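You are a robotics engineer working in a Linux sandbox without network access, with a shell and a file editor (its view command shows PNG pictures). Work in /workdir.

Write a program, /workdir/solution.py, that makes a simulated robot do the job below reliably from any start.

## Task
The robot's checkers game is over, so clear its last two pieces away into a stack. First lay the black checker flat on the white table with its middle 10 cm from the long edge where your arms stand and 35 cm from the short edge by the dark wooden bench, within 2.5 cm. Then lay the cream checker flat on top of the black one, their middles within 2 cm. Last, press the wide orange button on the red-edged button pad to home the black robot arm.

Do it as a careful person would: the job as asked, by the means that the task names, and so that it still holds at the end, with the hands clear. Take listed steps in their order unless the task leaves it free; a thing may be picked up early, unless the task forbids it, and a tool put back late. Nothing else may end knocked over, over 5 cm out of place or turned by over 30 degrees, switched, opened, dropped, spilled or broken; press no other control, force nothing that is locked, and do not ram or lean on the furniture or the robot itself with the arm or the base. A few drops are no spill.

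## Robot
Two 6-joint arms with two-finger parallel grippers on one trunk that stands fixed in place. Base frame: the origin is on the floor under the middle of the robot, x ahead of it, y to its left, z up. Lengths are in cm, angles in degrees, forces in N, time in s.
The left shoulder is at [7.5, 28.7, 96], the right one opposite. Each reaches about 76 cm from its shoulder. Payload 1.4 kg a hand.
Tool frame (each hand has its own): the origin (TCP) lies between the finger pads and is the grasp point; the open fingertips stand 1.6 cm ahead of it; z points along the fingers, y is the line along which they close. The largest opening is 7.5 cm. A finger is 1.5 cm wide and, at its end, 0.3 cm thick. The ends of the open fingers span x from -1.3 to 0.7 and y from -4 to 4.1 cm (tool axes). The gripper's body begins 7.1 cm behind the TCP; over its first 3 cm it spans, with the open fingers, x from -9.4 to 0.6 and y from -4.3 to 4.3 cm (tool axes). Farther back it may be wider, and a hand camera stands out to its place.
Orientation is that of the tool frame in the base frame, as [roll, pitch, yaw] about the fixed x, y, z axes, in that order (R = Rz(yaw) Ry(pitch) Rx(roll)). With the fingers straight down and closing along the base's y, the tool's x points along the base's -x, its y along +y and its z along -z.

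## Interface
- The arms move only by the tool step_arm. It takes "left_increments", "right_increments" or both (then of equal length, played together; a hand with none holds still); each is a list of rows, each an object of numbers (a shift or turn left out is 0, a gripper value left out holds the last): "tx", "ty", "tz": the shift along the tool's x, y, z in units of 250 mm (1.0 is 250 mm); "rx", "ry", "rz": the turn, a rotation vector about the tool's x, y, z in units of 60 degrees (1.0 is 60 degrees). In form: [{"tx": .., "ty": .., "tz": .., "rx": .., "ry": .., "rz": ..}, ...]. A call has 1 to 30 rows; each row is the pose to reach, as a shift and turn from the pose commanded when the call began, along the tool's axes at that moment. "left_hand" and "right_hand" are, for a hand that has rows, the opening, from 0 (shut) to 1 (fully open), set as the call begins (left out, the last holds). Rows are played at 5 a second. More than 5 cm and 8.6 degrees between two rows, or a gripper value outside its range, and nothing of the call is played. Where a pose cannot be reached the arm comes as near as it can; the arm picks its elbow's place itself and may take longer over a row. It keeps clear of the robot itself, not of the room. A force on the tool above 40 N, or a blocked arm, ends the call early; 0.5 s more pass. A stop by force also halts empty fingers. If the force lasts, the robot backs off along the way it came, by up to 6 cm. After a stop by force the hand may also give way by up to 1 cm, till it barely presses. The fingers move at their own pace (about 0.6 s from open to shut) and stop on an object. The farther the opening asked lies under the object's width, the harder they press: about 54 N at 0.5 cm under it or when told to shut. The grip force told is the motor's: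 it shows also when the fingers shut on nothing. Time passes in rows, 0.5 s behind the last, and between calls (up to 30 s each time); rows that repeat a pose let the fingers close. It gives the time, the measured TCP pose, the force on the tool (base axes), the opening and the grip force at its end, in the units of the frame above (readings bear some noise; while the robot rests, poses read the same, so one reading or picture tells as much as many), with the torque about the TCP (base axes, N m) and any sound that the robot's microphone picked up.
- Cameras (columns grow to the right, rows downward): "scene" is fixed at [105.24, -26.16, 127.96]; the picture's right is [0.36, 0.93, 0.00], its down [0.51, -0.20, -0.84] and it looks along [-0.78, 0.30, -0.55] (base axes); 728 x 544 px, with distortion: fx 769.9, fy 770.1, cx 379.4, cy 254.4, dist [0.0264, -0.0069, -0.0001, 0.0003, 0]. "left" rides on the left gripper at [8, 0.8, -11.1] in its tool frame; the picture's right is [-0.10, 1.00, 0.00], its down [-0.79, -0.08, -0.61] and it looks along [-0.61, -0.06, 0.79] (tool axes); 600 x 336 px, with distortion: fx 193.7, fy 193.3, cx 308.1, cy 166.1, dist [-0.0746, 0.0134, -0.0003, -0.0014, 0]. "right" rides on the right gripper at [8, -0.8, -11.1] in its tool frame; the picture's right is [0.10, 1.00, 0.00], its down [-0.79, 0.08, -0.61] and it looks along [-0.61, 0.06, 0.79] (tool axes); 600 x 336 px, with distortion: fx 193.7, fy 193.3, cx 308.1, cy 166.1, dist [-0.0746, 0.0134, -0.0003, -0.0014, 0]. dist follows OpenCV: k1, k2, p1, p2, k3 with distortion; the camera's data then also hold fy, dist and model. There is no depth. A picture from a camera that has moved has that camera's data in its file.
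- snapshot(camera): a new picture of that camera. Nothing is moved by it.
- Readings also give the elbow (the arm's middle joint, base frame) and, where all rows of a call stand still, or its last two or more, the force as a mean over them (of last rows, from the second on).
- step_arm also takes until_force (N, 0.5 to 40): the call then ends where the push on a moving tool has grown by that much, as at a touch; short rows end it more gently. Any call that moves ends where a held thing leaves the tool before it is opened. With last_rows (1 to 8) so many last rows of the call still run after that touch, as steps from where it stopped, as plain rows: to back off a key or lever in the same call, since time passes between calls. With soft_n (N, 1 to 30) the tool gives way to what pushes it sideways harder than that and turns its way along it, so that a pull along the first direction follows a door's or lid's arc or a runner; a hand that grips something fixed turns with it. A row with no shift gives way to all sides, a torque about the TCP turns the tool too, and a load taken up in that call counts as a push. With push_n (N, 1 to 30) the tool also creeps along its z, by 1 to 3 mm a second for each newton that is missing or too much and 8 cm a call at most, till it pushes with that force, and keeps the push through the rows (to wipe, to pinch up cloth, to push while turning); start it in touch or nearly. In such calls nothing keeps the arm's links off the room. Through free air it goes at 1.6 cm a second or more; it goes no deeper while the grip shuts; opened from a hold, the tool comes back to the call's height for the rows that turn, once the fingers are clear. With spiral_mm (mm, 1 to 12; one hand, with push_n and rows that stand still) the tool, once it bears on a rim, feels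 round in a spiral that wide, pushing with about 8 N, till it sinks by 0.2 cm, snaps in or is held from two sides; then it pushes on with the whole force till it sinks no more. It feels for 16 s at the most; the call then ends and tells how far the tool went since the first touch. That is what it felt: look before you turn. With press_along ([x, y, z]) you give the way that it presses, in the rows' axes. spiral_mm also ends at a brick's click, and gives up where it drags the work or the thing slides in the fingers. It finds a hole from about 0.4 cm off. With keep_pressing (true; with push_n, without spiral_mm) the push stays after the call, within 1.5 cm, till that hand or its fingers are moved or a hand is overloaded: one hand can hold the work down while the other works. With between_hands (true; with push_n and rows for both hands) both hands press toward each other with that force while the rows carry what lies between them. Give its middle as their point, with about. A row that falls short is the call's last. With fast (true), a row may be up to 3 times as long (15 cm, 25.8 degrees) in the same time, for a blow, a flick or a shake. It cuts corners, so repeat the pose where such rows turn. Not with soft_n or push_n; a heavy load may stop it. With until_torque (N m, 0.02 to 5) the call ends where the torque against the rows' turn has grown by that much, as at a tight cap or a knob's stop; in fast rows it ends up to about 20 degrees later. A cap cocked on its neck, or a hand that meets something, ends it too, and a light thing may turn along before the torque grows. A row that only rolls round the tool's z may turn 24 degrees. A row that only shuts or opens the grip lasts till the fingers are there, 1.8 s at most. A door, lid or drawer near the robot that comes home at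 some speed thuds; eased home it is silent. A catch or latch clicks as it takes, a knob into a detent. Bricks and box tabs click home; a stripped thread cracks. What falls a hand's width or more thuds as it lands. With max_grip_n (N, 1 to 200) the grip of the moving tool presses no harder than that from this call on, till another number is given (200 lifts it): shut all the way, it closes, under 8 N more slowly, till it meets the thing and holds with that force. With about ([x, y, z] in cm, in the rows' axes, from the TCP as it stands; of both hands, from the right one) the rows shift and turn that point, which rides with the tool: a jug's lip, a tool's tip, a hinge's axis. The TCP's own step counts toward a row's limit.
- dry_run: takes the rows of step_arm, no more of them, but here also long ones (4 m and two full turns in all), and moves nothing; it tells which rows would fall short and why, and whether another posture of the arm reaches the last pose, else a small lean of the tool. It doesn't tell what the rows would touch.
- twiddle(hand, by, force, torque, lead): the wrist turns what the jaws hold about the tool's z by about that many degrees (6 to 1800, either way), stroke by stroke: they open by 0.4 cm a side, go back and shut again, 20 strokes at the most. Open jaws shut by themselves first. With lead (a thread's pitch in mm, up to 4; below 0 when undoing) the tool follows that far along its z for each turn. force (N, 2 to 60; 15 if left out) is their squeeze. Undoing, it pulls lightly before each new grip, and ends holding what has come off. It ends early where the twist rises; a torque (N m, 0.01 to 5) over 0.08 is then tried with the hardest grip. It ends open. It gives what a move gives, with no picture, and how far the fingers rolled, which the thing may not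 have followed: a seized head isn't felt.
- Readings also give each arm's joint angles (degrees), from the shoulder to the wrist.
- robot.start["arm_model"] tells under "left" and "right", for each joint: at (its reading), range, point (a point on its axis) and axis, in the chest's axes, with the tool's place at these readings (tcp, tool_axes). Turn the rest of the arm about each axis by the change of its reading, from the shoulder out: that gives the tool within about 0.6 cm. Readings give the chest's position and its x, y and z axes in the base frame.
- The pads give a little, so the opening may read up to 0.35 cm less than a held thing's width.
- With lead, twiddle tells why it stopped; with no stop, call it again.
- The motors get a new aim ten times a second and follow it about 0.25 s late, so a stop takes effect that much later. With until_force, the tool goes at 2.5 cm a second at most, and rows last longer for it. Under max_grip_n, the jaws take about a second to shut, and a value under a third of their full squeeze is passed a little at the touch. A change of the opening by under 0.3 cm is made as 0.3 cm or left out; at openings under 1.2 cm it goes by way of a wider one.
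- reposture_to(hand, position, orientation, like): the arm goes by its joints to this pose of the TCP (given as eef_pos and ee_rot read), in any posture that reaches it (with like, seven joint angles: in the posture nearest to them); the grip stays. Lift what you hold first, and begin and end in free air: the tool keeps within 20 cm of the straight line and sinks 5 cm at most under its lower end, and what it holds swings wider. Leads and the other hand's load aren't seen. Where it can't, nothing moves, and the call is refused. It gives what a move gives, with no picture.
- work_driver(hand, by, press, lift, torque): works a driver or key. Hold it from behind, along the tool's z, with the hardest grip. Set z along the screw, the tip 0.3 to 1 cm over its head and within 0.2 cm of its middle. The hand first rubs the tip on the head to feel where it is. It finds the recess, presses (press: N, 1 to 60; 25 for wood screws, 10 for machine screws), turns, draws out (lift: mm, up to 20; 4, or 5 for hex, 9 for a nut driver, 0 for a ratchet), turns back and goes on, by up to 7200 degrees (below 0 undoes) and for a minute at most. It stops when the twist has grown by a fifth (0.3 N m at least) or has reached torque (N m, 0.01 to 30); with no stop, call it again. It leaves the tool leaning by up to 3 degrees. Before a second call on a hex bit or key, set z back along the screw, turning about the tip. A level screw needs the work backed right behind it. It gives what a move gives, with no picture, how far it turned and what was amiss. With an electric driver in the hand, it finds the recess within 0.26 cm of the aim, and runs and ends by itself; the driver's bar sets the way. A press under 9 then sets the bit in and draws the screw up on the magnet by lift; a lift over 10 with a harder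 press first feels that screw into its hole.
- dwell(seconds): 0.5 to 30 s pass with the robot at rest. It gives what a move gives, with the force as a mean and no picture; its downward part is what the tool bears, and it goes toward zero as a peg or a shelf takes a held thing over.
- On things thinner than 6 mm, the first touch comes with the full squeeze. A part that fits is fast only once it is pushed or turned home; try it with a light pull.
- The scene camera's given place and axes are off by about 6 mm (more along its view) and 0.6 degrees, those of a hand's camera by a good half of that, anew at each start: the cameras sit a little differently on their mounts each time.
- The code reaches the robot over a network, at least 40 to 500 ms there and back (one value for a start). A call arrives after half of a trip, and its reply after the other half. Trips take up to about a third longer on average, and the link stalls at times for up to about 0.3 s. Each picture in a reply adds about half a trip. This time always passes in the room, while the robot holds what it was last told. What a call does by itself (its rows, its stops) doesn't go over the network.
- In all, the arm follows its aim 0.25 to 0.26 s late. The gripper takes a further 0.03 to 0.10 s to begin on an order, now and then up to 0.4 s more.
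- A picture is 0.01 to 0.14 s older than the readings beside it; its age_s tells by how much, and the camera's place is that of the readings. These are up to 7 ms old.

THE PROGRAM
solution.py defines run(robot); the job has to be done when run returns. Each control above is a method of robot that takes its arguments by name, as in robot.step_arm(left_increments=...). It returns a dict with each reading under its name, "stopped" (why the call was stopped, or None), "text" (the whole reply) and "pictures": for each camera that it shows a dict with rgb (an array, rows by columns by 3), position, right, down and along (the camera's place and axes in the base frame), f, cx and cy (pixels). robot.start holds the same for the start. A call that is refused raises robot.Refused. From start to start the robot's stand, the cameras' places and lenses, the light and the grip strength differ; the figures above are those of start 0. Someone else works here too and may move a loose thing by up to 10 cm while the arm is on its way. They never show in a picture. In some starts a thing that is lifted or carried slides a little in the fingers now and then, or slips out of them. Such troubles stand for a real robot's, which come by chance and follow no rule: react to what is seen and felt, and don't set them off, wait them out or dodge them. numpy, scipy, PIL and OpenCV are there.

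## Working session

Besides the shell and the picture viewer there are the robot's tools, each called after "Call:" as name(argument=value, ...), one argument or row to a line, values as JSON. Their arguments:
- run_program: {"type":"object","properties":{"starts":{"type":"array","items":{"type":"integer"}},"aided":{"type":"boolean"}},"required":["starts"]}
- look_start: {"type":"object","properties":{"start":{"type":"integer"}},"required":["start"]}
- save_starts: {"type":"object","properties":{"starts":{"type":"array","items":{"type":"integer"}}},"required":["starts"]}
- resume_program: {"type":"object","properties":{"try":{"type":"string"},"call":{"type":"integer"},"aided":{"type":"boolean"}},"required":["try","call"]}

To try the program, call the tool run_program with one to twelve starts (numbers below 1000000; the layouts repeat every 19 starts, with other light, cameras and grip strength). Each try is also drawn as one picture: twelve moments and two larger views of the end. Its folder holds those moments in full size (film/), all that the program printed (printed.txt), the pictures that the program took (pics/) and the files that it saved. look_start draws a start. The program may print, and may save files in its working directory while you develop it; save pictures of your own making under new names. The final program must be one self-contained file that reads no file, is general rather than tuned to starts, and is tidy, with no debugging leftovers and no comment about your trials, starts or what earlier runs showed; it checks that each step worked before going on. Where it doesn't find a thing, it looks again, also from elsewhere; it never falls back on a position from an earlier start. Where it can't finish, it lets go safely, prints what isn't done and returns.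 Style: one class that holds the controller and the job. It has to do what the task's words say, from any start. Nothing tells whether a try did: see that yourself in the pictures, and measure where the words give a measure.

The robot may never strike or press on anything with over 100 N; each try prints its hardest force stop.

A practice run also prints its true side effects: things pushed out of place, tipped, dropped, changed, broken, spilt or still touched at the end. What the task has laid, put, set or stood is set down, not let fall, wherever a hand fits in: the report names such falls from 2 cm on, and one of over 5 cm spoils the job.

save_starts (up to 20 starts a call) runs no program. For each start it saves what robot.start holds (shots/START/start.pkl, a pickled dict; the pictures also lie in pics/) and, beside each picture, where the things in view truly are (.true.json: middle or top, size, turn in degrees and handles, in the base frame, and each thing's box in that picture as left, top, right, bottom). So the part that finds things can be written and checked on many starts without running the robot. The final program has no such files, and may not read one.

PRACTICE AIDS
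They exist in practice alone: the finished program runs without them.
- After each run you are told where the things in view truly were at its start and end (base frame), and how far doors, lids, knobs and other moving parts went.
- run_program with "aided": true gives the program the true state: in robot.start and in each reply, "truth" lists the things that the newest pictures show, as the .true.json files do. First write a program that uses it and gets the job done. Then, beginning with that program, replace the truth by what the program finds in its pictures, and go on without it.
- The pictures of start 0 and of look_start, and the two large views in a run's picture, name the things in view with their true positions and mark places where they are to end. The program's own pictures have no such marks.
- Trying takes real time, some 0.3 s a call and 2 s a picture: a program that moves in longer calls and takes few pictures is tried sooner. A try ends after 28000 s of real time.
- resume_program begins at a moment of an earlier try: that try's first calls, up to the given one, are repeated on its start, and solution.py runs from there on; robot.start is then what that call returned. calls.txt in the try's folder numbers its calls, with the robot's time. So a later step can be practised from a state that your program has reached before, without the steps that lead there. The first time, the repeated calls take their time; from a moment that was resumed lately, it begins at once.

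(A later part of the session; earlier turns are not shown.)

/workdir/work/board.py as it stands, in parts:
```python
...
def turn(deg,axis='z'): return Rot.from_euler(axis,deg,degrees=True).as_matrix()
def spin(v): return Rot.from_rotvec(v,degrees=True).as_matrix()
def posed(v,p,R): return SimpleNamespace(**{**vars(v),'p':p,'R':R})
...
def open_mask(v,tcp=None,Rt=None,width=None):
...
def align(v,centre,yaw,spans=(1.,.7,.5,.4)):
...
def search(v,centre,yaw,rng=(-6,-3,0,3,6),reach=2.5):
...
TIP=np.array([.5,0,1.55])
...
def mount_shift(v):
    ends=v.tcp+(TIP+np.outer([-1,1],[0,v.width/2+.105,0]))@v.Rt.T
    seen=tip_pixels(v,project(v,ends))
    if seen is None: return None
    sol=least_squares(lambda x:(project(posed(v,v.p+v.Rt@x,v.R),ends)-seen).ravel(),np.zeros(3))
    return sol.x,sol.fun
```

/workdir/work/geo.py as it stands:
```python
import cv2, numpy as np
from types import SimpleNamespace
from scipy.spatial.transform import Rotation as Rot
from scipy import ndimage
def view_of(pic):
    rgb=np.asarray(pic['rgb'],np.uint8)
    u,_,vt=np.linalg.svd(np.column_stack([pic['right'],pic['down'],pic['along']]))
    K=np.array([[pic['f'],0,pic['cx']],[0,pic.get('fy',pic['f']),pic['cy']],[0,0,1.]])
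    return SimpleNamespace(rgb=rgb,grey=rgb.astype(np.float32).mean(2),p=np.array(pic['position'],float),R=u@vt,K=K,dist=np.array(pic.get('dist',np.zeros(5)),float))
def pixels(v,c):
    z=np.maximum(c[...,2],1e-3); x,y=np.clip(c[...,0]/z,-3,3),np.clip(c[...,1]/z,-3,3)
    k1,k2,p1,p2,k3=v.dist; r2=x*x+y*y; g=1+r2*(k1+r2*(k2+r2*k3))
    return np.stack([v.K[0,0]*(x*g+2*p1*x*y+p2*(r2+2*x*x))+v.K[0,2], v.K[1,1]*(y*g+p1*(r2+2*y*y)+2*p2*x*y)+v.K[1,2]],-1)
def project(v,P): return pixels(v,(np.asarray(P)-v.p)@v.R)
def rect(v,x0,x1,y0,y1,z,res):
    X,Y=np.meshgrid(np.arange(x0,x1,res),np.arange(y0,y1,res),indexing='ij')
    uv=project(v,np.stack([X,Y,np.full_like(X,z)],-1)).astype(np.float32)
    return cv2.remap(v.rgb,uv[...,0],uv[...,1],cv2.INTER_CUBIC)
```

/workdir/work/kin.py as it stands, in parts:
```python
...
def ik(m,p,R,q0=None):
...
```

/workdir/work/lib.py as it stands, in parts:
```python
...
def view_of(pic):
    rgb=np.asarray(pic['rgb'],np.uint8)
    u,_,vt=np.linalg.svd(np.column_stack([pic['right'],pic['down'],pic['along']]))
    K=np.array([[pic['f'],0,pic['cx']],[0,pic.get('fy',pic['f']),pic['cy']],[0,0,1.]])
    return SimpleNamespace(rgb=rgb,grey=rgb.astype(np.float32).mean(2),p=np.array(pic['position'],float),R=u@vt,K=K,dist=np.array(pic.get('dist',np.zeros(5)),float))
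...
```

```bash
cd /workdir; cat > work/short.sh <<'EOF'
sed -E "s/ rot \[[^]]*\]//; s/ None \[\]//; s/ +/ /g; s/(\.[0-9]{2})[0-9]+/\1/g; s/ cmd \[[^]]*\]//" "$@"
EOF
sh work/short.sh runs/006_start8/out.txt | head -64; echo; sh work/short.sh runs/006_start1/out.txt | head -64
```

```text
view1 t 2.0 err [-0.36 -0.05 0.13] F [-5.9, 1.0, -1.8] w 7.49 0.0 q [15.1, 30.6, 0.0, 78.1, 59.9, 92.8, 14.8]
mount [-0.54 -0.41 0.27] tilt 43.0
over t 5.0 err [-0.05 0.33 0.32] F [-12.3, 8.1, -0.4] w 3.8 0.0 q [34.0, 58.6, 0.0, 55.0, 23.6, 90.2, 0.4]
 look (361, 382, 0.20) [-0.22 0.9 -0.18] [-0.56 -0.65 -1.48] tip [58.18 -4.47 83.24]
h3 t 7.2 err [0.19 0.16 0.67] F [-7.6, 5.0, 1.9] w 3.8 0.0 q [34.8, 72.8, 0.0, 35.8, 28.6, 91.4, 1.2]
 rad 0.08 lat 0.24 h 3.68
h1.5 t 8.4 err [0.26 0.07 1.11] F [0.0, 1.2, 0.9] w 3.8 0.0 q [35.1, 73.3, 0.0, 37.2, 26.4, 91.5, 1.4]
 rad 0.12 lat -0.04 h 2.62
h0.5 t 9.6 err [ 0.24 -0.05 1.16] F [0.2, 0.2, 1.6] w 3.8 0.1 q [35.2, 73.7, 0.0, 38.6, 24.7, 91.6, 1.4]
 rad 0.05 lat -0.10 h 1.67
 look (242, 270, 0.21) [-0.13 0.99 -0.26] [-0.56 -0.59 -1.65] tip [60.16 -6.82 77.4 ]
h-0.3 t 11.1 err [ 0.23 -0.02 1.05] F [0.4, 0.0, 1.4] w 3.8 0.0 q [35.2, 74.0, 0.0, 39.8, 23.3, 91.6, 1.4]
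 rad -0.03 lat 0.01 h 0.76
h-0.8 t 12.1 err [ 0.2 -0.04 1.01] F [-0.7, 1.1, 1.3] w 3.8 0.1 q [35.2, 74.5, 0.0, 40.0, 22.6, 91.6, 1.4]
 rad -0.05 lat -0.02 h 0.22
h-1.3 t 13.1 err [ 0.39 -0.18 1.47] F [2.8, -1.3, 2.7] w 3.8 0.0 q [35.2, 74.7, 0.0, 40.0, 21.8, 91.6, 1.7]
 rad 0.21 lat -0.03 h 0.19
 look (166, 204, 0.21) [-0.2 1.02 -0.24] [-0.58 -0.63 -1.66] tip [60.19 -6.92 76. ]
 LANDED vs checker rad 0.14 lat -0.05 z 76.00 [([60.1, -6.8, 76.1], 0), ([57.3, -1.3, 76.1], 0)]
close t 16.4 err [ 0.88 -0.49 1.57] F [-1.5, 0.9, -0.4] w 0.0 9.0 q [35.2, 75.6, 0.0, 38.8, 20.7, 91.7, 2.0] stopped in row 6 (left hand): the held thing left the tool; the commanded pose is now the measured one []
 look (177, 223, 0.21) [-0.37 0.91 -0.31] [-0.44 -0.59 -1.84] tip [60.59 -7.38 76.04]
[([59.5, -6.6, 76.1], 0), ([57.4, -1.3, 76.1], 0)]
lift t 17.7 err [ 0.63 -0.51 -2.85] F [-1.1, 0.9, -1.1] w 0.0 8.9 q [35.1, 75.6, 0.0, 38.8, 21.0, 91.7, 2.0] stopped in row 1 (left hand): the held thing left the tool; the commanded pose is now the measured one []
 look (178, 221, 0.22) [-0.4 0.9 -0.32] [-0.44 -0.57 -1.85] tip [60.49 -7.31 75.97]
[([59.5, -6.6, 76.1], 0), ([57.4, -1.3, 76.1], 0)]
down t 20.0 err [ 2.35 -1.78 0.97] F [5.4, -3.9, 2.8] w 0.0 8.3 q [35.2, 78.8, 0.0, 36.0, 15.1, 91.8, 2.1]
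 look (133, 208, 0.22) [-0.36 0.91 -0.24] [-0.36 -0.86 -1.91] tip [62.38 -8.63 75.96]
[([59.5, -6.6, 76.1], 0), ([57.4, -1.4, 76.1], 0)]
open t 21.6 err [ 2.49 -1.83 1.01] F [-3.7, 2.6, 4.1] w 3.8 0.1 q [35.2, 78.8, 0.0, 36.3, 14.4, 91.8, 2.1]
up t 23.2 err [ 0.49 -0.38 -4.02] F [5.7, -3.6, -1.7] w 3.8 0.1 q [35.1, 75.1, 0.0, 37.7, 23.4, 91.7, 2.0]
 look (204, 242, 0.20) [-0.42 0.9 -0.37] [-0.44 -0.53 -1.85] tip [60.3 -7.16 76.67]
[([59.5, -6.6, 76.1], 0), ([57.4, -1.4, 76.1], 0)]
h3 t 24.7 err [ 0.79 -0.6 -1.75] F [2.6, -1.6, 1.4] w 3.8 0.0 q [35.1, 75.3, 0.0, 37.1, 22.1, 91.8, 2.0]
 rad 1.07 lat -0.05 h 1.29
h1.5 t 25.9 err [ 1.58 -1.18 -1.47] F [6.7, -5.4, 0.6] w 3.8 0.1 q [35.1, 73.1, 0.0, 45.8, 13.5, 91.8, 2.1]
 rad 1.03 lat -0.05 h 0.10
h0.5 t 27.1 err [ 2.18 -1.61 -0.58] F [5.7, -4.4, 1.0] w 3.8 0.1 q [35.1, 70.6, 0.0, 52.3, 7.9, 91.8, 2.0]
 rad 0.78 lat -0.02 h 0.01
 look (74, 169, 0.20) [-0.42 0.9 -0.37] [-0.44 -0.53 -1.85] tip [60.55 -7.34 75.81]
h-0.3 t 28.7 err [ 2.66 -1.98 0.15] F [5.6, -3.7, 2.5] w 3.8 0.1 q [35.1, 69.0, 0.0, 56.6, 3.6, 91.8, 2.0]
 rad 0.64 lat -0.03 h -0.03
h-0.8 t 29.8 err [ 2.67 -1.96 0.61] F [1.8, -1.7, 4.2] w 3.8 0.1 q [35.1, 69.1, 0.0, 56.6, 3.6, 91.8, 2.0]
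 rad 0.64 lat -0.01 h -0.07
h-1.3 t 30.8 err [ 2.69 -1.99 1.1 ] F [-1.3, 1.4, 5.0] w 3.8 0.1 q [35.1, 69.1, 0.0, 56.7, 3.3, 91.8, 2.0]
 rad 0.67 lat -0.02 h -0.08
 look (33, 163, 0.28) [-0.42 0.9 -0.37] [-0.44 -0.53 -1.85] tip [60.46 -7.28 75.72]
 LANDED vs checker rad 1.17 lat -0.02 z 75.72 [([59.5, -6.6, 76.1], 0), ([57.4, -1.4, 76.1], 0)]
close t 35.0 err [ 2.72 -2.05 1.09] F [-3.4, 2.7, 4.8] w 0.0 42.2 q [35.2, 69.2, 0.0, 56.6, 3.1, 91.8, 2.0]
 look (52, 167, 0.25) [-0.42 0.9 -0.37] [-0.44 -0.53 -1.85] tip [60.49 -7.34 75.71]
[([59.5, -6.6, 76.1], 0), ([57.4, -1.4, 76.1], 0)]
lift t 37.1 err [ 1.15 -0.84 -2.95] F [5.5, -3.5, -0.8] w 0.0 41.4 q [35.1, 66.6, 0.0, 58.0, 9.5, 91.7, 1.9]
 look (127, 181, 0.25) [-0.45 0.83 -0.28] [-0.46 -0.65 -1.87] tip [58.8 -6.13 75.98]
[([57.7, -5.3, 76.1], 0), ([57.4, -1.3, 76.1], 0)]
down t 39.4 err [ 2.44 -1.84 0.88] F [-3.3, 3.0, 5.0] w 0.0 41.4 q [35.1, 68.6, 0.0, 57.2, 3.9, 91.7, 2.0]
 look (66, 172, 0.25) [-0.45 0.83 -0.28] [-0.46 -0.65 -1.87] tip [60.19 -7.12 75.79]
[([57.7, -5.3, 76.1], 0), ([57.4, -1.3, 76.1], 0)]
open t 41.4 err [ 2.47 -1.89 0.88] F [-5.1, 2.8, 4.9] w 3.8 0.2 q [35.1, 68.7, 0.0, 57.0, 3.9, 91.7, 2.0]
up t 43.0 err [ 0.51 -0.42 -3.89] F [5.7, -4.3, -2.3] w 3.8 0.0 q [35.0, 64.7, 0.0, 58.3, 12.9, 91.7, 1.9]
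 look (175, 208, 0.22) [-0.42 0.8 -0.3 ] [-0.44 -0.55 -1.89] tip [58.17 -5.64 76.92]
[([57.7, -5.3, 76.1], 0), ([57.4, -1.3, 76.1], 0)]
h3 t 44.7 err [ 0.68 -0.52 -2.77] F [3.9, -3.3, -0.8] w 3.8 0.1 q [35.1, 64.7, 0.0, 60.6, 10.1, 91.7, 2.0]
 rad 0.91 lat -0.05 h 0.25
h1.5 t 45.9 err [ 1.78 -1.35 -1.5 ] F [5.4, -3.8, 1.2] w 3.8 0.1 q [35.1, 64.1, 0.0, 64.4, 3.6, 91.7, 2.0]
 rad 1.46 lat -0.08 h 0.07

view1 t 2.2 err [-0.21 -0.04 0.2 ] F [-4.9, -1.1, -1.3] w 7.51 0.1 q [-12.3, 29.4, 0.0, 79.7, 59.1, 87.9, -11.9]
mount [0.08 0.09 0.11] tilt 12.0
over t 5.1 err [-0.07 0.08 0.4 ] F [-8.5, 3.9, -0.1] w 3.8 0.0 q [20.8, 42.8, 0.0, 74.3, 50.6, 89.8, -0.3]
 look (262, 266, 0.15) [-0.34 0.33 0.27] [-0.15 -0.38 1.09] tip [47.84 14.3 83.77]
h3 t 7.5 err [-0.17 0.24 0.29] F [-5.1, 2.8, 1.0] w 3.8 0.1 q [20.8, 52.3, 0.0, 68.2, 47.9, 89.7, -0.5]
 rad -0.25 lat 0.15 h 3.29
h1.5 t 8.8 err [0.02 0.26 0.39] F [-5.4, 2.1, 0.9] w 3.8 0.1 q [20.9, 54.5, 0.0, 67.5, 46.4, 89.7, -0.5]
 rad 0.17 lat 0.10 h 1.89
h0.5 t 10.0 err [0.36 0.09 0.54] F [3.7, 0.5, 0.4] w 3.8 0.1 q [21.1, 55.1, 0.0, 68.4, 44.3, 89.8, -0.4]
 rad 0.39 lat -0.04 h 1.04
 look (158, 186, 0.17) [-0.33 0.41 0.21] [-0.12 -0.31 1.17] tip [50.45 13.11 76.78]
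h-0.3 t 11.5 err [0.35 0.07 0.55] F [3.6, -0.2, 1.7] w 3.8 0.0 q [21.2, 55.1, 0.0, 70.2, 42.8, 89.8, -0.4]
 rad -0.01 lat -0.02 h 0.25
h-0.8 t 12.6 err [0.34 0.07 1.02] F [5.2, -1.4, 4.1] w 3.8 0.1 q [21.2, 55.0, 0.0, 70.3, 42.6, 89.9, -0.4]
 rad -0.01 lat -0.02 h 0.22
h-1.3 t 13.6 err [0.35 0.08 1.5 ] F [1.9, 0.5, 6.2] w 3.8 0.0 q [21.2, 55.1, 0.0, 70.3, 42.6, 89.9, -0.4]
 rad -0.01 lat -0.01 h 0.20
 look (141, 168, 0.17) [-0.32 0.39 0.3 ] [-0.11 -0.39 1.18] tip [50.1 13.18 76.09]
 LANDED vs checker rad 0.01 lat -0.02 z 76.09 [([50.1, 13.2, 76.1], 0), ([47.3, 18.7, 76.1], 0)]
close t 15.8 err [0.63 0. 1.59] F [-5.1, 2.5, 5.4] w 1.87 16.6 q [21.2, 54.9, 0.0, 70.7, 41.6, 90.1, -0.6]
 look (157, 183, 0.17) [-0.34 0.37 0.29] [-0.1 -0.45 1.22] tip [50.39 13.09 76.08]
[([50.2, 13.2, 76.1], 0), ([47.3, 18.7, 76.1], 0)]
lift t 17.9 err [-0.28 0.31 -0.88] F [-0.1, 0.8, -2.5] w 1.87 16.4 q [21.2, 53.4, 0.0, 68.9, 47.3, 90.0, -0.7]
 look (176, 189, 0.17) [-0.36 0.35 0.18] [-0.02 -0.32 1.2 ] tip [49.39 13.43 77.81]
[([49.2, 13.5, 77.8], 3), ([47.3, 18.7, 76.1], 0)]
down t 20.2 err [0.33 0.06 1.2 ] F [1.9, 0.3, 3.5] w 1.87 16.3 q [21.2, 54.8, 0.0, 70.8, 42.1, 90.0, -0.7]
 look (147, 176, 0.15) [-0.35 0.32 0.27] [-0.08 -0.41 1.18] tip [50.09 13.14 76.09]
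[([49.9, 13.2, 76.1], 1), ([47.3, 18.7, 76.1], 0)]
open t 21.9 err [ 0.42 -0.19 1.3 ] F [4.3, -1.8, 4.4] w 3.76 0.1 q [21.4, 54.7, 0.0, 71.0, 41.5, 89.9, -0.4]
up t 23.5 err [-0.28 0.18 -0.8 ] F [-2.3, 0.1, -1.4] w 3.76 0.1 q [21.3, 51.4, 0.0, 67.8, 49.9, 89.9, -0.5]
 look (226, 232, 0.17) [-0.63 -0.14 0.19] [-0.06 -0.3 1.67] tip [49.15 12.84 79.92]
[([50.1, 13.5, 76.1], 0), ([47.6, 19.1, 76.1], 0)]
h3 t 25.2 err [-0.2 -0.11 0.37] F [-3.8, 1.2, 0.4] w 3.76 0.0 q [20.4, 53.6, 0.0, 65.5, 49.2, 89.9, -1.8]
 rad -0.15 lat -0.16 h 3.37
h1.5 t 26.5 err [-0.01 -0.32 0.63] F [-4.3, 0.6, 0.7] w 3.76 0.0 q [20.4, 55.1, 0.0, 65.5, 47.3, 89.9, -1.9]
 rad 0.26 lat -0.14 h 2.13
h0.5 t 27.7 err [ 0.18 -0.37 0.75] F [-0.5, 0.2, 1.4] w 3.76 0.0 q [20.2, 55.4, 0.0, 67.2, 45.0, 89.9, -2.0]
 rad 0.20 lat 0.03 h 1.25
 look (171, 199, 0.17) [-0.64 -0.17 0.23] [-0.06 -0.38 1.59] tip [50.76 13.25 77.09]
h-0.3 t 29.2 err [ 0.15 -0.31 0.71] F [-0.2, -0.5, 2.6] w 3.76 0.1 q [20.2, 55.6, 0.0, 68.9, 43.2, 89.9, -2.1]
 rad -0.05 lat 0.05 h 0.41
h-0.8 t 30.3 err [ 0.17 -0.33 1.02] F [0.0, -0.4, 2.0] w 3.76 0.0 q [20.2, 55.6, 0.0, 69.1, 42.7, 89.9, -2.1]
 rad -0.02 lat 0.03 h 0.22
h-1.3 t 31.4 err [ 0.17 -0.33 1.49] F [-0.7, -1.3, 4.6] w 3.76 0.1 q [20.1, 55.7, 0.0, 69.2, 42.7, 89.9, -2.1]
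 rad -0.02 lat 0.03 h 0.19
 look (138, 171, 0.16) [-0.64 -0.16 0.3 ] [-0.07 -0.41 1.6 ] tip [50.56 13.37 76.06]
 LANDED vs checker rad 0.48 lat 0.04 z 76.06 [([50.1, 13.5, 76.1], 0), ([47.6, 19.1, 76.1], 0)]
close t 35.5 err [ 0.49 -0.32 1.58] F [-1.9, -1.0, 5.0] w 0.0 22.6 q [20.0, 55.8, 0.0, 69.0, 42.0, 89.6, -2.4]
 look (181, 215, 0.17) [-0.6 -0.2 0.29] [-0.1 -0.47 1.69] tip [50.95 13.32 76.07]
[([50.1, 13.8, 76.1], 0), ([47.6, 19.1, 76.1], 0)]
lift t 37.6 err [-0.42 0.07 -0.99] F [-1.0, -0.8, -2.7] w 0.0 22.1 q [19.9, 54.5, 0.0, 67.2, 47.9, 89.6, -2.4]
 look (196, 218, 0.17) [-0.6 -0.24 0.18] [-0.03 -0.33 1.65] tip [49.93 13.74 77.7 ]
[([49.0, 14.3, 76.1], 0), ([47.5, 19.1, 76.1], 0)]
down t 39.9 err [ 0.29 -0.15 1.16] F [-0.2, -1.3, 4.1] w 0.0 22.4 q [19.8, 55.8, 0.0, 68.8, 42.9, 89.6, -2.5]
 look (159, 193, 0.17) [-0.56 -0.21 0.27] [-0.07 -0.43 1.67] tip [50.71 13.55 76.05]
[([49.0, 14.3, 76.1], 0), ([47.5, 19.1, 76.1], 0)]
open t 41.6 err [ 0.58 -0.38 1.29] F [-2.6, 0.2, 4.7] w 3.8 0.1 q [19.9, 55.7, 0.0, 69.0, 42.1, 89.3, -2.4]
up t 43.2 err [-0.3 0. -0.77] F [-4.2, 1.2, -0.9] w 3.8 0.1 q [19.8, 52.8, 0.0, 65.2, 51.4, 89.3, -2.5]
 look (229, 238, 0.17) [-0.99 -1.03 0.2 ] [-0.06 -0.32 2.68] tip [49.61 12.87 79.96]
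[([49.5, 15.1, 76.1], 0), ([48.1, 19.9, 76.1], 0)]
h3 t 45.1 err [-0.16 -0.08 -0.49] F [5.6, -1.8, -0.2] w 3.8 0.0 q [17.7, 50.4, 0.0, 73.4, 45.6, 89.2, -5.5]
 rad -0.15 lat -0.12 h 2.51
h1.5 t 46.4 err [ 0.26 -0.15 0.72] F [-1.2, -1.7, 2.2] w 3.8 0.1 q [17.5, 50.5, 0.0, 74.1, 43.3, 89.2, -5.7]
 rad 0.46 lat 0.09 h 2.22
```

```bash
cd /workdir; cat > work/t5.py <<'EOF'
import sys; sys.path.insert(0,'/workdir/work')
from kin import *
np.set_printoptions(precision=2,suppress=True,linewidth=200,sign='+',floatmode='fixed')
idx=[0,1,3,4,5,6]
for path,N in (('003_start8',21),('004_start1',10),('004_start5',10),('006_start1',8)):
    L=pickle.load(open(f'runs/{path}/log.pkl','rb')); m=L[0][1]['arm_model']['left']; prev=np.array(m['at']); k=0
    print(path)
    for t,r in L[1:]:
        if 'cmd' not in r: continue
        qr=np.array(r['left_joint angles'])
        qc,_=ik(m,*r['cmd'],qr)
        qm,_=ik(m,np.array(r['left_eef_pos']),Rot.from_euler('xyz',r['left_ee_rot'],degrees=True).as_matrix(),qr)
        print(f'{t:8s}','dcmd',np.array2string((qc-prev)[idx],formatter={'float':lambda x:f'{x:+5.1f}'}),'lag',(qc-qm)[idx],'fkerr',round(np.abs(qm-qr).max(),2)); prev=qc; k+=1
        if k>=N: break
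EOF
python3 work/t5.py
```

```text
003_start8
view0    dcmd [-15.1  +5.1 -17.7 +12.8  +0.4 -14.9] lag [-0.05 +0.71 -0.82 +0.45 +0.10 -0.05] fkerr 0.13
view1    dcmd [ -2.4 +14.6  -9.1  -5.5  -0.0  -2.4] lag [-0.20 +0.91 -0.75 -0.04 +0.07 -0.20] fkerr 0.08
view2    dcmd [+11.7  -2.3  +7.5 -15.1  +1.3  -8.4] lag [+0.17 -0.64 +0.21 -0.26 +0.15 -0.25] fkerr 0.17
over14   dcmd [ +6.7  +2.8  +0.6 -35.5  -1.3  -7.4] lag [+0.13 +0.72 -0.09 -0.23 -0.30 -0.44] fkerr 0.11
over8    dcmd [ -0.0 +13.6 -10.3  -3.3  -0.0  -0.0] lag [+0.04 +0.74 -0.45 -0.59 -0.29 -0.43] fkerr 0.04
over5    dcmd [ -0.0 +11.6 -15.2  +3.7  -0.0  -0.0] lag [-0.01 +0.82 -0.55 +0.32 -0.33 -0.47] fkerr 0.08
over3    dcmd [ -0.0  +5.5  -6.3  +0.8  -0.0  -0.0] lag [+0.01 +1.03 -0.90 +0.47 -0.32 -0.45] fkerr 0.19
small    dcmd [ -0.0  -0.1  -0.2  +0.3  -0.0  +0.0] lag [-0.01 +0.77 -0.67 +0.40 -0.33 -0.47] fkerr 0.14
small    dcmd [ +0.0  -0.1  -0.2  +0.3  +0.0  -0.0] lag [+0.02 +0.46 +0.09 +0.04 -0.31 -0.44] fkerr 0.1
small    dcmd [ +0.0  -0.1  -0.2  +0.3  +0.0  -0.0] lag [+0.03 +0.35 -0.10 +0.35 -0.40 -0.44] fkerr 0.1
small    dcmd [ -0.0  +0.1  +0.2  -0.3  -0.0  +0.0] lag [-0.02 +0.39 +0.27 -0.16 -0.37 -0.40] fkerr 0.08
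small    dcmd [ +0.0  +0.1  +0.2  -0.3  +0.0  -0.0] lag [+0.00 +0.51 +0.46 -0.47 -0.42 -0.46] fkerr 0.12
small    dcmd [ -0.0  +0.1  +0.2  -0.3  -0.0  +0.0] lag [-0.01 +0.71 +0.42 -0.54 -0.36 -0.39] fkerr 0.06
small    dcmd [ -0.2  -0.5  +1.0  -0.5  -0.1  -0.1] lag [-0.09 +0.30 +0.41 -0.42 -0.41 -0.45] fkerr 0.21
small    dcmd [ -0.2  -0.5  +1.0  -0.5  -0.1  -0.1] lag [-0.15 -0.21 +1.07 -0.76 -0.48 -0.43] fkerr 0.14
small    dcmd [ -0.2  -0.5  +1.0  -0.5  -0.1  -0.1] lag [-0.27 -0.71 +0.36 -0.35 -0.60 -0.44] fkerr 0.11
small    dcmd [ +0.2  +0.5  -1.0  +0.5  +0.1  +0.1] lag [-0.13 -0.24 +0.12 -0.18 -0.44 -0.27] fkerr 0.03
small    dcmd [ +0.2  +0.5  -1.0  +0.5  +0.1  +0.1] lag [-0.09 +0.19 +0.07 -0.06 -0.41 -0.23] fkerr 0.1
small    dcmd [ +0.2  +0.5  -1.0  +0.5  +0.1  +0.1] lag [-0.02 +0.65 -0.46 +0.20 -0.29 -0.10] fkerr 0.15
up       dcmd [ +2.4 -16.2 +13.0  +3.2  +1.6  +1.8] lag [+0.27 -0.67 -0.20 +0.77 +0.27 +0.18] fkerr 0.21
004_start1
view1    dcmd [-14.3 +29.2 -37.2  +7.9  +0.2 -14.3] lag [-0.02 +0.55 -0.48 +0.13 +0.01 -0.22] fkerr 0.07
view2    dcmd [+15.7  +3.0  +4.2  -7.2  +0.0  +5.7] lag [+0.05 +0.89 -0.51 +0.02 +0.19 +0.35] fkerr 0.08
over10   dcmd [ +9.2  +0.5  -0.6  -9.9  -0.0  -1.7] lag [+0.03 +1.03 -1.00 +0.17 +0.24 -0.32] fkerr 0.04
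over6    dcmd [ +0.0  +9.6  -7.4  -2.2  +0.0  +0.0] lag [+0.04 +0.68 -0.48 -0.30 +0.22 +0.09] fkerr 0.13
over3    dcmd [ +0.0  +4.6  -1.5  -3.2  +0.0  +0.0] lag [+0.11 +0.67 -0.28 -0.59 +0.21 +0.05] fkerr 0.05
over1.6  dcmd [ +0.0  +1.1  +1.2  -2.3  -0.0  -0.0] lag [+0.13 +0.72 +0.37 -0.50 +0.21 +0.08] fkerr 0.08
up       dcmd [ -0.0  -3.3  -5.6  +8.9  +0.0  +0.0] lag [+0.06 -0.70 -0.91 +0.51 +0.10 +0.01] fkerr 0.07
goal6    dcmd [-20.9  -6.2 +17.5 -11.3  -0.0  -0.0] lag [-0.16 -0.32 -0.13 -0.14 -0.14 -0.26] fkerr 0.05
goal2    dcmd [ -0.0  +3.8  +2.9  -6.8  -0.0  -0.0] lag [-0.18 +0.55 +0.56 -0.52 -0.15 -0.28] fkerr 0.05
004_start5
view1    dcmd [-15.2 +10.6 -13.0  +2.9  -0.3 -15.2] lag [+0.18 +0.76 -0.61 +0.22 -0.26 +0.18] fkerr 0.12
view2    dcmd [+14.5  +9.9  -7.6  -2.2  +0.0  +4.5] lag [+0.04 +0.76 -0.52 +0.17 +0.00 +0.24] fkerr 0.11
over10   dcmd [ +2.4  +5.2  -6.0 -28.8  -0.0 -13.9] lag [+0.23 +0.08 +0.80 -0.45 -0.11 -0.02] fkerr 0.09
over6    dcmd [ +0.0 +12.1 -13.7  +1.6  +0.0  +0.0] lag [+0.18 +1.15 -1.20 +1.08 -0.04 -0.06] fkerr 0.08
over3    dcmd [ +0.0  +5.7  -4.3  -1.4  +0.0  +0.0] lag [+0.17 +1.04 -0.84 +0.12 +0.11 +0.02] fkerr 0.13
over1.6  dcmd [ +0.0  +0.6  +1.9  -2.6  +0.0  +0.0] lag [+0.16 +1.14 -0.15 +0.04 +0.16 +0.10] fkerr 0.32
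up       dcmd [ -0.0  -0.5 -10.4 +10.9  -0.0  +0.0] lag [+0.21 +0.73 -0.80 +0.69 +0.13 +0.05] fkerr 0.15
goal6    dcmd [-15.9 -18.6 +41.9 -23.3  -0.0  -0.0] lag [+0.04 -0.86 +0.18 -0.59 +0.08 -0.04] fkerr 0.08
goal2    dcmd [ -0.0  +3.8  +2.6  -6.4  -0.0  +0.0] lag [-0.08 +0.64 +0.49 -0.40 -0.08 -0.14] fkerr 0.08
006_start1
view1    dcmd [-22.6 +23.7 -29.6  -6.0  -2.4 -22.5] lag [-0.15 +0.54 -0.37 -0.17 -0.48 -0.34] fkerr 0.1
over     dcmd [+33.3 +13.5  -5.2  -8.5  +2.6 +12.2] lag [+0.09 +0.66 -0.21 -0.25 +0.17 +0.33] fkerr 0.07
h3       dcmd [ +0.2  +9.6  -6.7  -2.6  -0.2  -0.8] lag [+0.27 +0.75 -0.71 -0.13 +0.13 -0.37] fkerr 0.1
h1.5     dcmd [ +0.2  +1.9  +0.0  -1.9  +0.0  +0.2] lag [+0.38 +0.53 -0.07 -0.45 +0.17 -0.16] fkerr 0.05
h0.5     dcmd [ +0.1  +0.5  +1.5  -2.0  +0.0  +0.1] lag [+0.30 +0.39 +0.55 -0.33 +0.08 -0.15] fkerr 0.04
h-0.3    dcmd [ +0.0  -0.2  +2.3  -2.1  -0.0  -0.0] lag [+0.27 +0.15 +1.05 -0.87 +0.07 -0.15] fkerr 0.07
h-0.8    dcmd [ -0.0  +0.5  +0.3  -0.8  -0.0  -0.0] lag [+0.23 +0.75 +1.04 -1.36 -0.04 -0.18] fkerr 0.18
h-1.3    dcmd [ +0.0  +0.5  +0.2  -0.8  +0.0  +0.0] lag [+0.25 +1.13 +1.49 -2.29 -0.04 -0.17] fkerr 0.04
```

```bash
cd /workdir; cat > work/ctl.py <<'EOF'
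import pickle
np.set_printoptions(precision=2, suppress=True, linewidth=200)
OUT=open('out.txt','w')
def say(*a): print(*a,file=OUT,flush=True)
UP=np.array([0,0,1.])
LAG=np.array([.2,.7,0,.55,.45,.2,.25])
def rotvec(R): return Rot.from_matrix(R).as_rotvec(degrees=True)
def unit(v): return v/np.linalg.norm(v)
def kinematics(model,q):
    R,t,joints=np.eye(3),np.zeros(3),[]
    for at,point,axis,angle in zip(model['at'],np.array(model['point']),np.array(model['axis']),q):
        joints.append((R@point+t,R@axis))
        S=spin(axis*(angle-at)); t=t+R@(point-S@point); R=R@S
    tcp=R@model['tcp']+t
    J=np.array([np.r_[np.radians(np.cross(a,tcp-p)),a] for p,a in joints]).T
    return tcp,R@np.transpose(model['tool_axes']),J
class C:
    def __init__(s,robot):
        s.robot=robot; s.now=robot.start; s.log=[('start',robot.start)]; s.arms={}
        for h in('left','right'):
            s.arms[h]=SimpleNamespace(model=robot.start['arm_model'][h],cmd=s.reading(h),D=np.eye(3),dp=np.zeros(3),mount=np.zeros(3),known=False)
        s.chest=np.array(robot.start['chest position'])
        b=[t for t in robot.start['truth'] if t['name']=='checkers board'][0]['centre']
        s.centre=np.array([b[0]+6.3,b[1],75.8])
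    def reading(s,h): return np.array(s.now[h+'_eef_pos'],float),Rot.from_euler('xyz',s.now[h+'_ee_rot'],degrees=True).as_matrix()
    def tip(s,h):
        p,R=s.reading(h); a=s.arms[h]; R=a.D@R; return p+a.dp+R@TIP
    def frame(s,h): return s.arms[h].D@s.reading(h)[1]
    def play(s,h,poses,tag='',opening=None,**kw):
        a=s.arms[h]; p0,R0=a.cmd
        rows=[dict(zip(('tx','ty','tz','rx','ry','rz'),map(float,np.r_[R0.T@(p-p0)/25,rotvec(R0.T@R)/60]))) for p,R in poses]
        if opening is not None: kw[h+'_hand']=opening/7.5
        s.now=s.robot.step_arm(**{h+'_increments':rows},**kw)
        a.cmd=s.reading(h) if s.now['stopped'] else poses[-1]
        s.log.append((tag,dict(s.now,cmd=a.cmd)))
        if s.now['stopped']: say('STOP',s.now['stopped'])
        return not s.now['stopped']
    def solve(s,h,p,R,q):
        for _ in range(8):
            P,RR,J=kinematics(s.arms[h].model,q)
            q=q+np.clip(np.linalg.solve(J.T@J+1e-4*np.eye(7),J.T@np.r_[p-s.chest-P,rotvec(R@RR.T)]),-10,10)
        return q,J
    def travel(s,h,way,step=2.5,**kw):
        a=s.arms[h]; p,R=s.reading(h); q,_=s.solve(h,p,R,np.array(s.now[h+'_joint angles'])); poses=[]; lead=np.zeros(7)
        for P,RR in way:
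            p1,R1=P-RR@TIP-a.dp,a.D.T@RR; rv=rotvec(R1@R.T)
            n=int(np.ceil(max(np.linalg.norm(p1-p)/step,np.linalg.norm(rv)/(2.2*step),1)))
            for f in np.arange(1,n+1)/n:
                pf,Rf=p+f*(p1-p),spin(f*rv)@R
                qf,J=s.solve(h,pf,Rf,q); lead=np.clip(lead+4*(qf-q),-LAG,LAG); q=qf
                d=J@lead; poses.append((pf+d[:3],spin(d[3:])@Rf))
            p,R=p1,R1
        poses.append(poses[-1])
        return all(s.play(h,poses[i:i+30],**kw) for i in range(0,len(poses),30))
    def nudge(s,h,target,boost=1.,**kw):
        p,R=s.reading(h); _,_,J=kinematics(s.arms[h].model,s.now[h+'_joint angles'])
        Jt=J[:3]+np.radians(np.cross(J[3:].T,R@TIP).T); use=[0,1,4]
        dq=np.zeros(7); dq[use]=np.linalg.solve(Jt[:,use],target-s.tip(h))
        lead=LAG*boost*np.clip(dq/.12,-1,1)
        n=int(np.ceil(np.linalg.norm(target-s.tip(h))/.6))
        ds=[J@(dq*f+lead) for f in np.arange(1,n+1)/n]
        return s.play(h,[(p+d[:3],spin(d[3:])@R) for d in ds+ds[-1:]],**kw)
    def hold(s,h,rows=1,**kw): return s.play(h,[s.reading(h)]*rows,**kw)
    def snap(s,c):
        r=s.robot.snapshot(camera=c); s.log.append(('snap',r)); s.truth=r.get('truth'); return view_of(r['pictures'][c])
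    def look(s,h,fit=True):
        a=s.arms[h]; v=s.snap(h); v.tcp,v.Rt=s.reading(h); v.width=s.now[h+'_grip_width']
        v.p=v.p+v.Rt@a.mount; v.mask=open_mask(v,v.tcp,v.Rt,v.width)
        if not fit: return v
        w=align(posed(v,v.tcp+a.dp+a.D@(v.p-v.tcp),a.D@v.R),s.centre,0) if a.known else search(v,s.centre,0)[1]
        if w and w.quality[0]>100:
            a.D=w.R@v.R.T; a.dp=w.p+a.D@(v.tcp-v.p)-v.tcp; a.known=True
        say('   look',w and w.quality[:2],a.dp,rotvec(a.D))
        return v
    def checkers(s): return [(t['centre'],t['tilt']) for t in s.truth if t['name']=='checker']
    def save(s): pickle.dump(s.log,open('log.pkl','wb'))
def tool(az,tilt): return turn(az)@turn(-tilt,'y')@np.diag([-1.,1,-1])
EOF
(cat work/geo.py; grep -v '^from geo' work/board.py; cat work/ctl.py) > work/lib.py
cat work/lib.py > solution.py; cat >> solution.py <<'EOF'
def run(robot):
    x=C(robot); H='left'
    try:
        ch=sorted({tuple(t['centre']) for t in robot.start['truth'] if t['name']=='checker'},key=lambda c:c[1])
        b=np.array(ch[0]); g=np.array([b[0]-.1,b[1]+16.8,74])
        az=np.degrees(np.arctan2(b[1]-30,b[0]-6)); u=turn(az)[:,0]; T=turn(az)
        d=np.hypot(b[0]-6,b[1]-30); tilt=np.clip((d-48)*2.8,12,43); R=tool(az,tilt)
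        x.travel(H,[(np.array([46,g[1]+9,90.5]),tool(0,12))],opening=7.5); v=x.look(H,False); x.arms[H].mount=mount_shift(v)[0]; say('tilt',tilt)
        P=b+[0,0,7]-2*u; x.travel(H,[(P,R)],opening=3.8); say('travel',(x.tip(H)-P)@T); x.look(H)
        rng=np.random.default_rng(1)
        for k in range(4):
            P=b+[0,0,3]+rng.uniform(-1,1,3)
            x.travel(H,[(P+[0,0,3]-2*u,R)]); say('travel up',(x.tip(H)-P-[0,0,3]+2*u)@T)
            x.travel(H,[(P,R)],step=1.2); say('travel dn',(x.tip(H)-P)@T)
            for dz in(0,.8,.4,.2):
                P=P-[0,0,dz]; es=[]
                for i in range(2):
                    x.nudge(H,P,boost=1+.2*i); es.append((x.tip(H)-P)@T)
                say('  nudge',dz,*es)
            x.hold(H); say('  relax',(x.tip(H)-P)@T)
        for off in (0,-.35,.35,-.7,.6,-1.):
            P=np.array([b[0],b[1],76.05])+off*u
            x.travel(H,[(P+[0,0,3]-u,R),(P+[0,0,1.3],R)],step=1.2); x.look(H)
            for h in(.7,.3,.1,.1):
                x.nudge(H,P+[0,0,h]); e=(x.tip(H)-P)@T
                if e[2]<.15: break
            x.hold(H); x.look(H); b=np.array(min((c for c,t in x.checkers()),key=lambda c:np.linalg.norm(c-b)))
            say('LANDED',(x.tip(H)-b)@T,'z',round(x.tip(H)[2],2))
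            x.hold(H,5,opening=0,max_grip_n=20); say('  closed',x.now[H+'_grip_width'],x.now[H+'_gripper_force'],(x.tip(H)-b)@T)
            x.nudge(H,x.tip(H)+[0,0,1.5]); x.look(H); c,t=min(x.checkers(),key=lambda c:np.linalg.norm(c[0]-b)); say('  lifted',x.now[H+'_grip_width'],(x.tip(H)-c)@T,c,t)
            P=x.tip(H)+[b[0],b[1],76.1]-c if c[2]>76.3 else P+[0,0,1]
            for h in(.5,.15,.05):
                x.nudge(H,P+[0,0,h])
                if x.tip(H)[2]<P[2]+.1: break
            x.hold(H,3,opening=3.8); x.nudge(H,x.tip(H)+[0,0,2]); x.look(H); say('  released',x.checkers())
            b=np.array(min((c for c,t in x.checkers()),key=lambda c:np.linalg.norm(c-b)))
    finally:
        x.save()
EOF
```

```text
(no output)
```

Call:
run_program(
  starts=[8,1],
  aided=true,
)

```text
start 8: the program ran to its end; ended at 150 s after 138 calls; force stops 0; side effects: none; picture: runs/007_start8/film.png
truly, at the start (base frame, cm): checker middle [60.1, -6.8, 76.1], turned 0.0 degrees; white table top [90.3, -19.0, 74.0], turned 0.0 degrees; checker middle [57.3, -1.3, 76.1], turned 0.0 degrees; home button middle [57.5, -31.5, 76.8], slid to -0.0 (shut 0.0, open 0.2); shoulder minus button middle [60.6, -29.9, 76.8], slid to -0.0 (shut 0.0, open 0.2); elbow minus button middle [60.6, -33.1, 76.8], slid to -0.0 (shut 0.0, open 0.2); shoulder plus button middle [63.3, -29.9, 76.8], slid to -0.0 (shut 0.0, open 0.2); checkers board middle [60.7, -11.0, 75.0], turned 0.0 degrees; down button middle [60.6, -36.3, 76.8], slid to -0.0 (shut 0.0, open 0.2); elbow plus button middle [63.3, -33.1, 76.8], slid to -0.0 (shut 0.0, open 0.2); go button middle [60.6, -39.9, 76.8], slid to -0.0 (shut 0.0, open 0.2); up button middle [63.3, -36.3,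 76.8], slid to -0.0 (shut 0.0, open 0.2); button pad middle [65.5, -35.0, 75.3], turned -90.0 degrees; save button middle [63.3, -39.9, 76.8], slid to -0.0 (shut 0.0, open 0.2); button pad power switch middle [67.3, -40.6, 77.0], slid to 1.2 (shut 0.0, open 1.2); checkers board folding half middle [73.4, -11.0, 75.4], turned to 0.0 degrees (shut 180.0, open 0.0)
truly, at the end (base frame, cm): checker middle [61.3, -7.6, 76.1], turned 7.0 degrees; white table top [90.3, -19.0, 74.0], turned 0.0 degrees; checker middle [57.3, -1.3, 76.1], turned 0.0 degrees; home button middle [57.5, -31.5, 76.8], slid to -0.0 (shut 0.0, open 0.2); checkers board middle [60.8, -11.0, 75.0], turned 0.0 degrees; checkers board folding half middle [73.5, -11.0, 75.4], turned to 0.0 degrees (shut 180.0, open 0.0); shoulder minus button middle [60.6, -29.9, 76.8], slid to -0.0 (shut 0.0, open 0.2); shoulder plus button middle [63.3, -29.9, 76.8], slid to -0.0 (shut 0.0, open 0.2); elbow minus button middle [60.6, -33.1, 76.8], slid to -0.0 (shut 0.0, open 0.2); elbow plus button middle [63.3, -33.1, 76.8], slid to -0.0 (shut 0.0, open 0.2); button pad middle [65.5, -35.0, 75.3], turned -90.0 degrees; down button middle [60.6, -36.3, 76.8], slid to -0.0 (shut 0.0, open 0.2); up button middle [63.3, -36.3, 76.8], slid to -0.0 (shut 0.0, open 0.2); go button middle [60.6, -39.9, 76.8], slid to -0.0 (shut 0.0, open 0.2); save button middle [63.3, -39.9, 76.8], slid to -0.0 (shut 0.0, open 0.2); button pad power switch middle [67.3, -40.6, 77.0], slid to 1.2 (shut 0.0, open 1.2)
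truly, parts that move: home button slides from 0 (shut) to 2 (open) mm: -0 at the start, -0 to -0 on the way, -0 at the end; shoulder minus button slides from 0 (shut) to 2 (open) mm: -0 at the start, -0 to -0 on the way, -0 at the end; elbow minus button slides from 0 (shut) to 2 (open) mm: -0 at the start, -0 to -0 on the way, -0 at the end; shoulder plus button slides from 0 (shut) to 2 (open) mm: -0 at the start, -0 to -0 on the way, -0 at the end; down button slides from 0 (shut) to 2 (open) mm: -0 at the start, -0 to -0 on the way, -0 at the end; elbow plus button slides from 0 (shut) to 2 (open) mm: -0 at the start, -0 to -0 on the way, -0 at the end; go button slides from 0 (shut) to 2 (open) mm: -0 at the start, -0 to -0 on the way, -0 at the end; up button slides from 0 (shut) to 2 (open) mm: -0 at the start, -0 to -0 on the way, -0 at the end

start 1: the program ran to its end; ended at 152 s after 141 calls; force stops 0; side effects: none; picture: runs/007_start1/film.png
truly, at the start (base frame, cm): checker middle [50.1, 13.2, 76.1], turned 0.0 degrees; checker middle [47.3, 18.7, 76.1], turned 0.0 degrees; home button middle [47.5, -11.5, 76.8], slid to -0.0 (shut 0.0, open 0.2); shoulder minus button middle [50.6, -9.9, 76.8], slid to -0.0 (shut 0.0, open 0.2); elbow minus button middle [50.6, -13.1, 76.8], slid to -0.0 (shut 0.0, open 0.2); checkers board middle [50.7, 9.0, 75.0], turned 0.0 degrees; down button middle [50.6, -16.3, 76.8], slid to -0.0 (shut 0.0, open 0.2); shoulder plus button middle [53.3, -9.9, 76.8], slid to -0.0 (shut 0.0, open 0.2); elbow plus button middle [53.3, -13.1, 76.8], slid to -0.0 (shut 0.0, open 0.2); go button middle [50.6, -19.9, 76.8], slid to -0.0 (shut 0.0, open 0.2); up button middle [53.3, -16.3, 76.8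], slid to -0.0 (shut 0.0, open 0.2); button pad middle [55.5, -15.0, 75.3], turned -90.0 degrees; save button middle [53.3, -19.9, 76.8], slid to -0.0 (shut 0.0, open 0.2); button pad power switch middle [57.3, -20.6, 77.0], slid to 1.2 (shut 0.0, open 1.2); checkers board folding half middle [63.4, 9.0, 75.4], turned to 0.0 degrees (shut 180.0, open 0.0)
truly, at the end (base frame, cm): checker middle [48.1, 14.1, 76.1], turned 3.0 degrees; checker middle [46.8, 18.8, 76.1], turned 0.0 degrees; home button middle [47.5, -11.5, 76.8], slid to -0.0 (shut 0.0, open 0.2); checkers board middle [50.3, 9.1, 75.0], turned 0.0 degrees; checkers board folding half middle [63.0, 9.2, 75.4], turned to 0.0 degrees (shut 180.0, open 0.0); shoulder minus button middle [50.6, -9.9, 76.8], slid to -0.0 (shut 0.0, open 0.2); shoulder plus button middle [53.3, -9.9, 76.8], slid to -0.0 (shut 0.0, open 0.2); elbow minus button middle [50.6, -13.1, 76.8], slid to -0.0 (shut 0.0, open 0.2); elbow plus button middle [53.3, -13.1, 76.8], slid to -0.0 (shut 0.0, open 0.2); button pad middle [55.5, -15.0, 75.3], turned -90.0 degrees; down button middle [50.6, -16.3, 76.8], slid to -0.0 (shut 0.0, open 0.2); up button middle [53.3, -16.3, 76.8], slid to -0.0 (shut 0.0, open 0.2); go button middle [50.6, -19.9, 76.8], slid to -0.0 (shut 0.0, open 0.2); save button middle [53.3, -19.9, 76.8], slid to -0.0 (shut 0.0, open 0.2); button pad power switch middle [57.3, -20.6, 77.0], slid to 1.2 (shut 0.0, open 1.2)
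truly, parts that move: home button slides from 0 (shut) to 2 (open) mm: -0 at the start, -0 to -0 on the way, -0 at the end; shoulder minus button slides from 0 (shut) to 2 (open) mm: -0 at the start, -0 to -0 on the way, -0 at the end; elbow minus button slides from 0 (shut) to 2 (open) mm: -0 at the start, -0 to -0 on the way, -0 at the end; down button slides from 0 (shut) to 2 (open) mm: -0 at the start, -0 to -0 on the way, -0 at the end; shoulder plus button slides from 0 (shut) to 2 (open) mm: -0 at the start, -0 to -0 on the way, -0 at the end; elbow plus button slides from 0 (shut) to 2 (open) mm: -0 at the start, -0 to -0 on the way, -0 at the end; go button slides from 0 (shut) to 2 (open) mm: -0 at the start, -0 to -0 on the way, -0 at the end; up button slides from 0 (shut) to 2 (open) mm: -0 at the start, -0 to -0 on the way, -0 at the end
```

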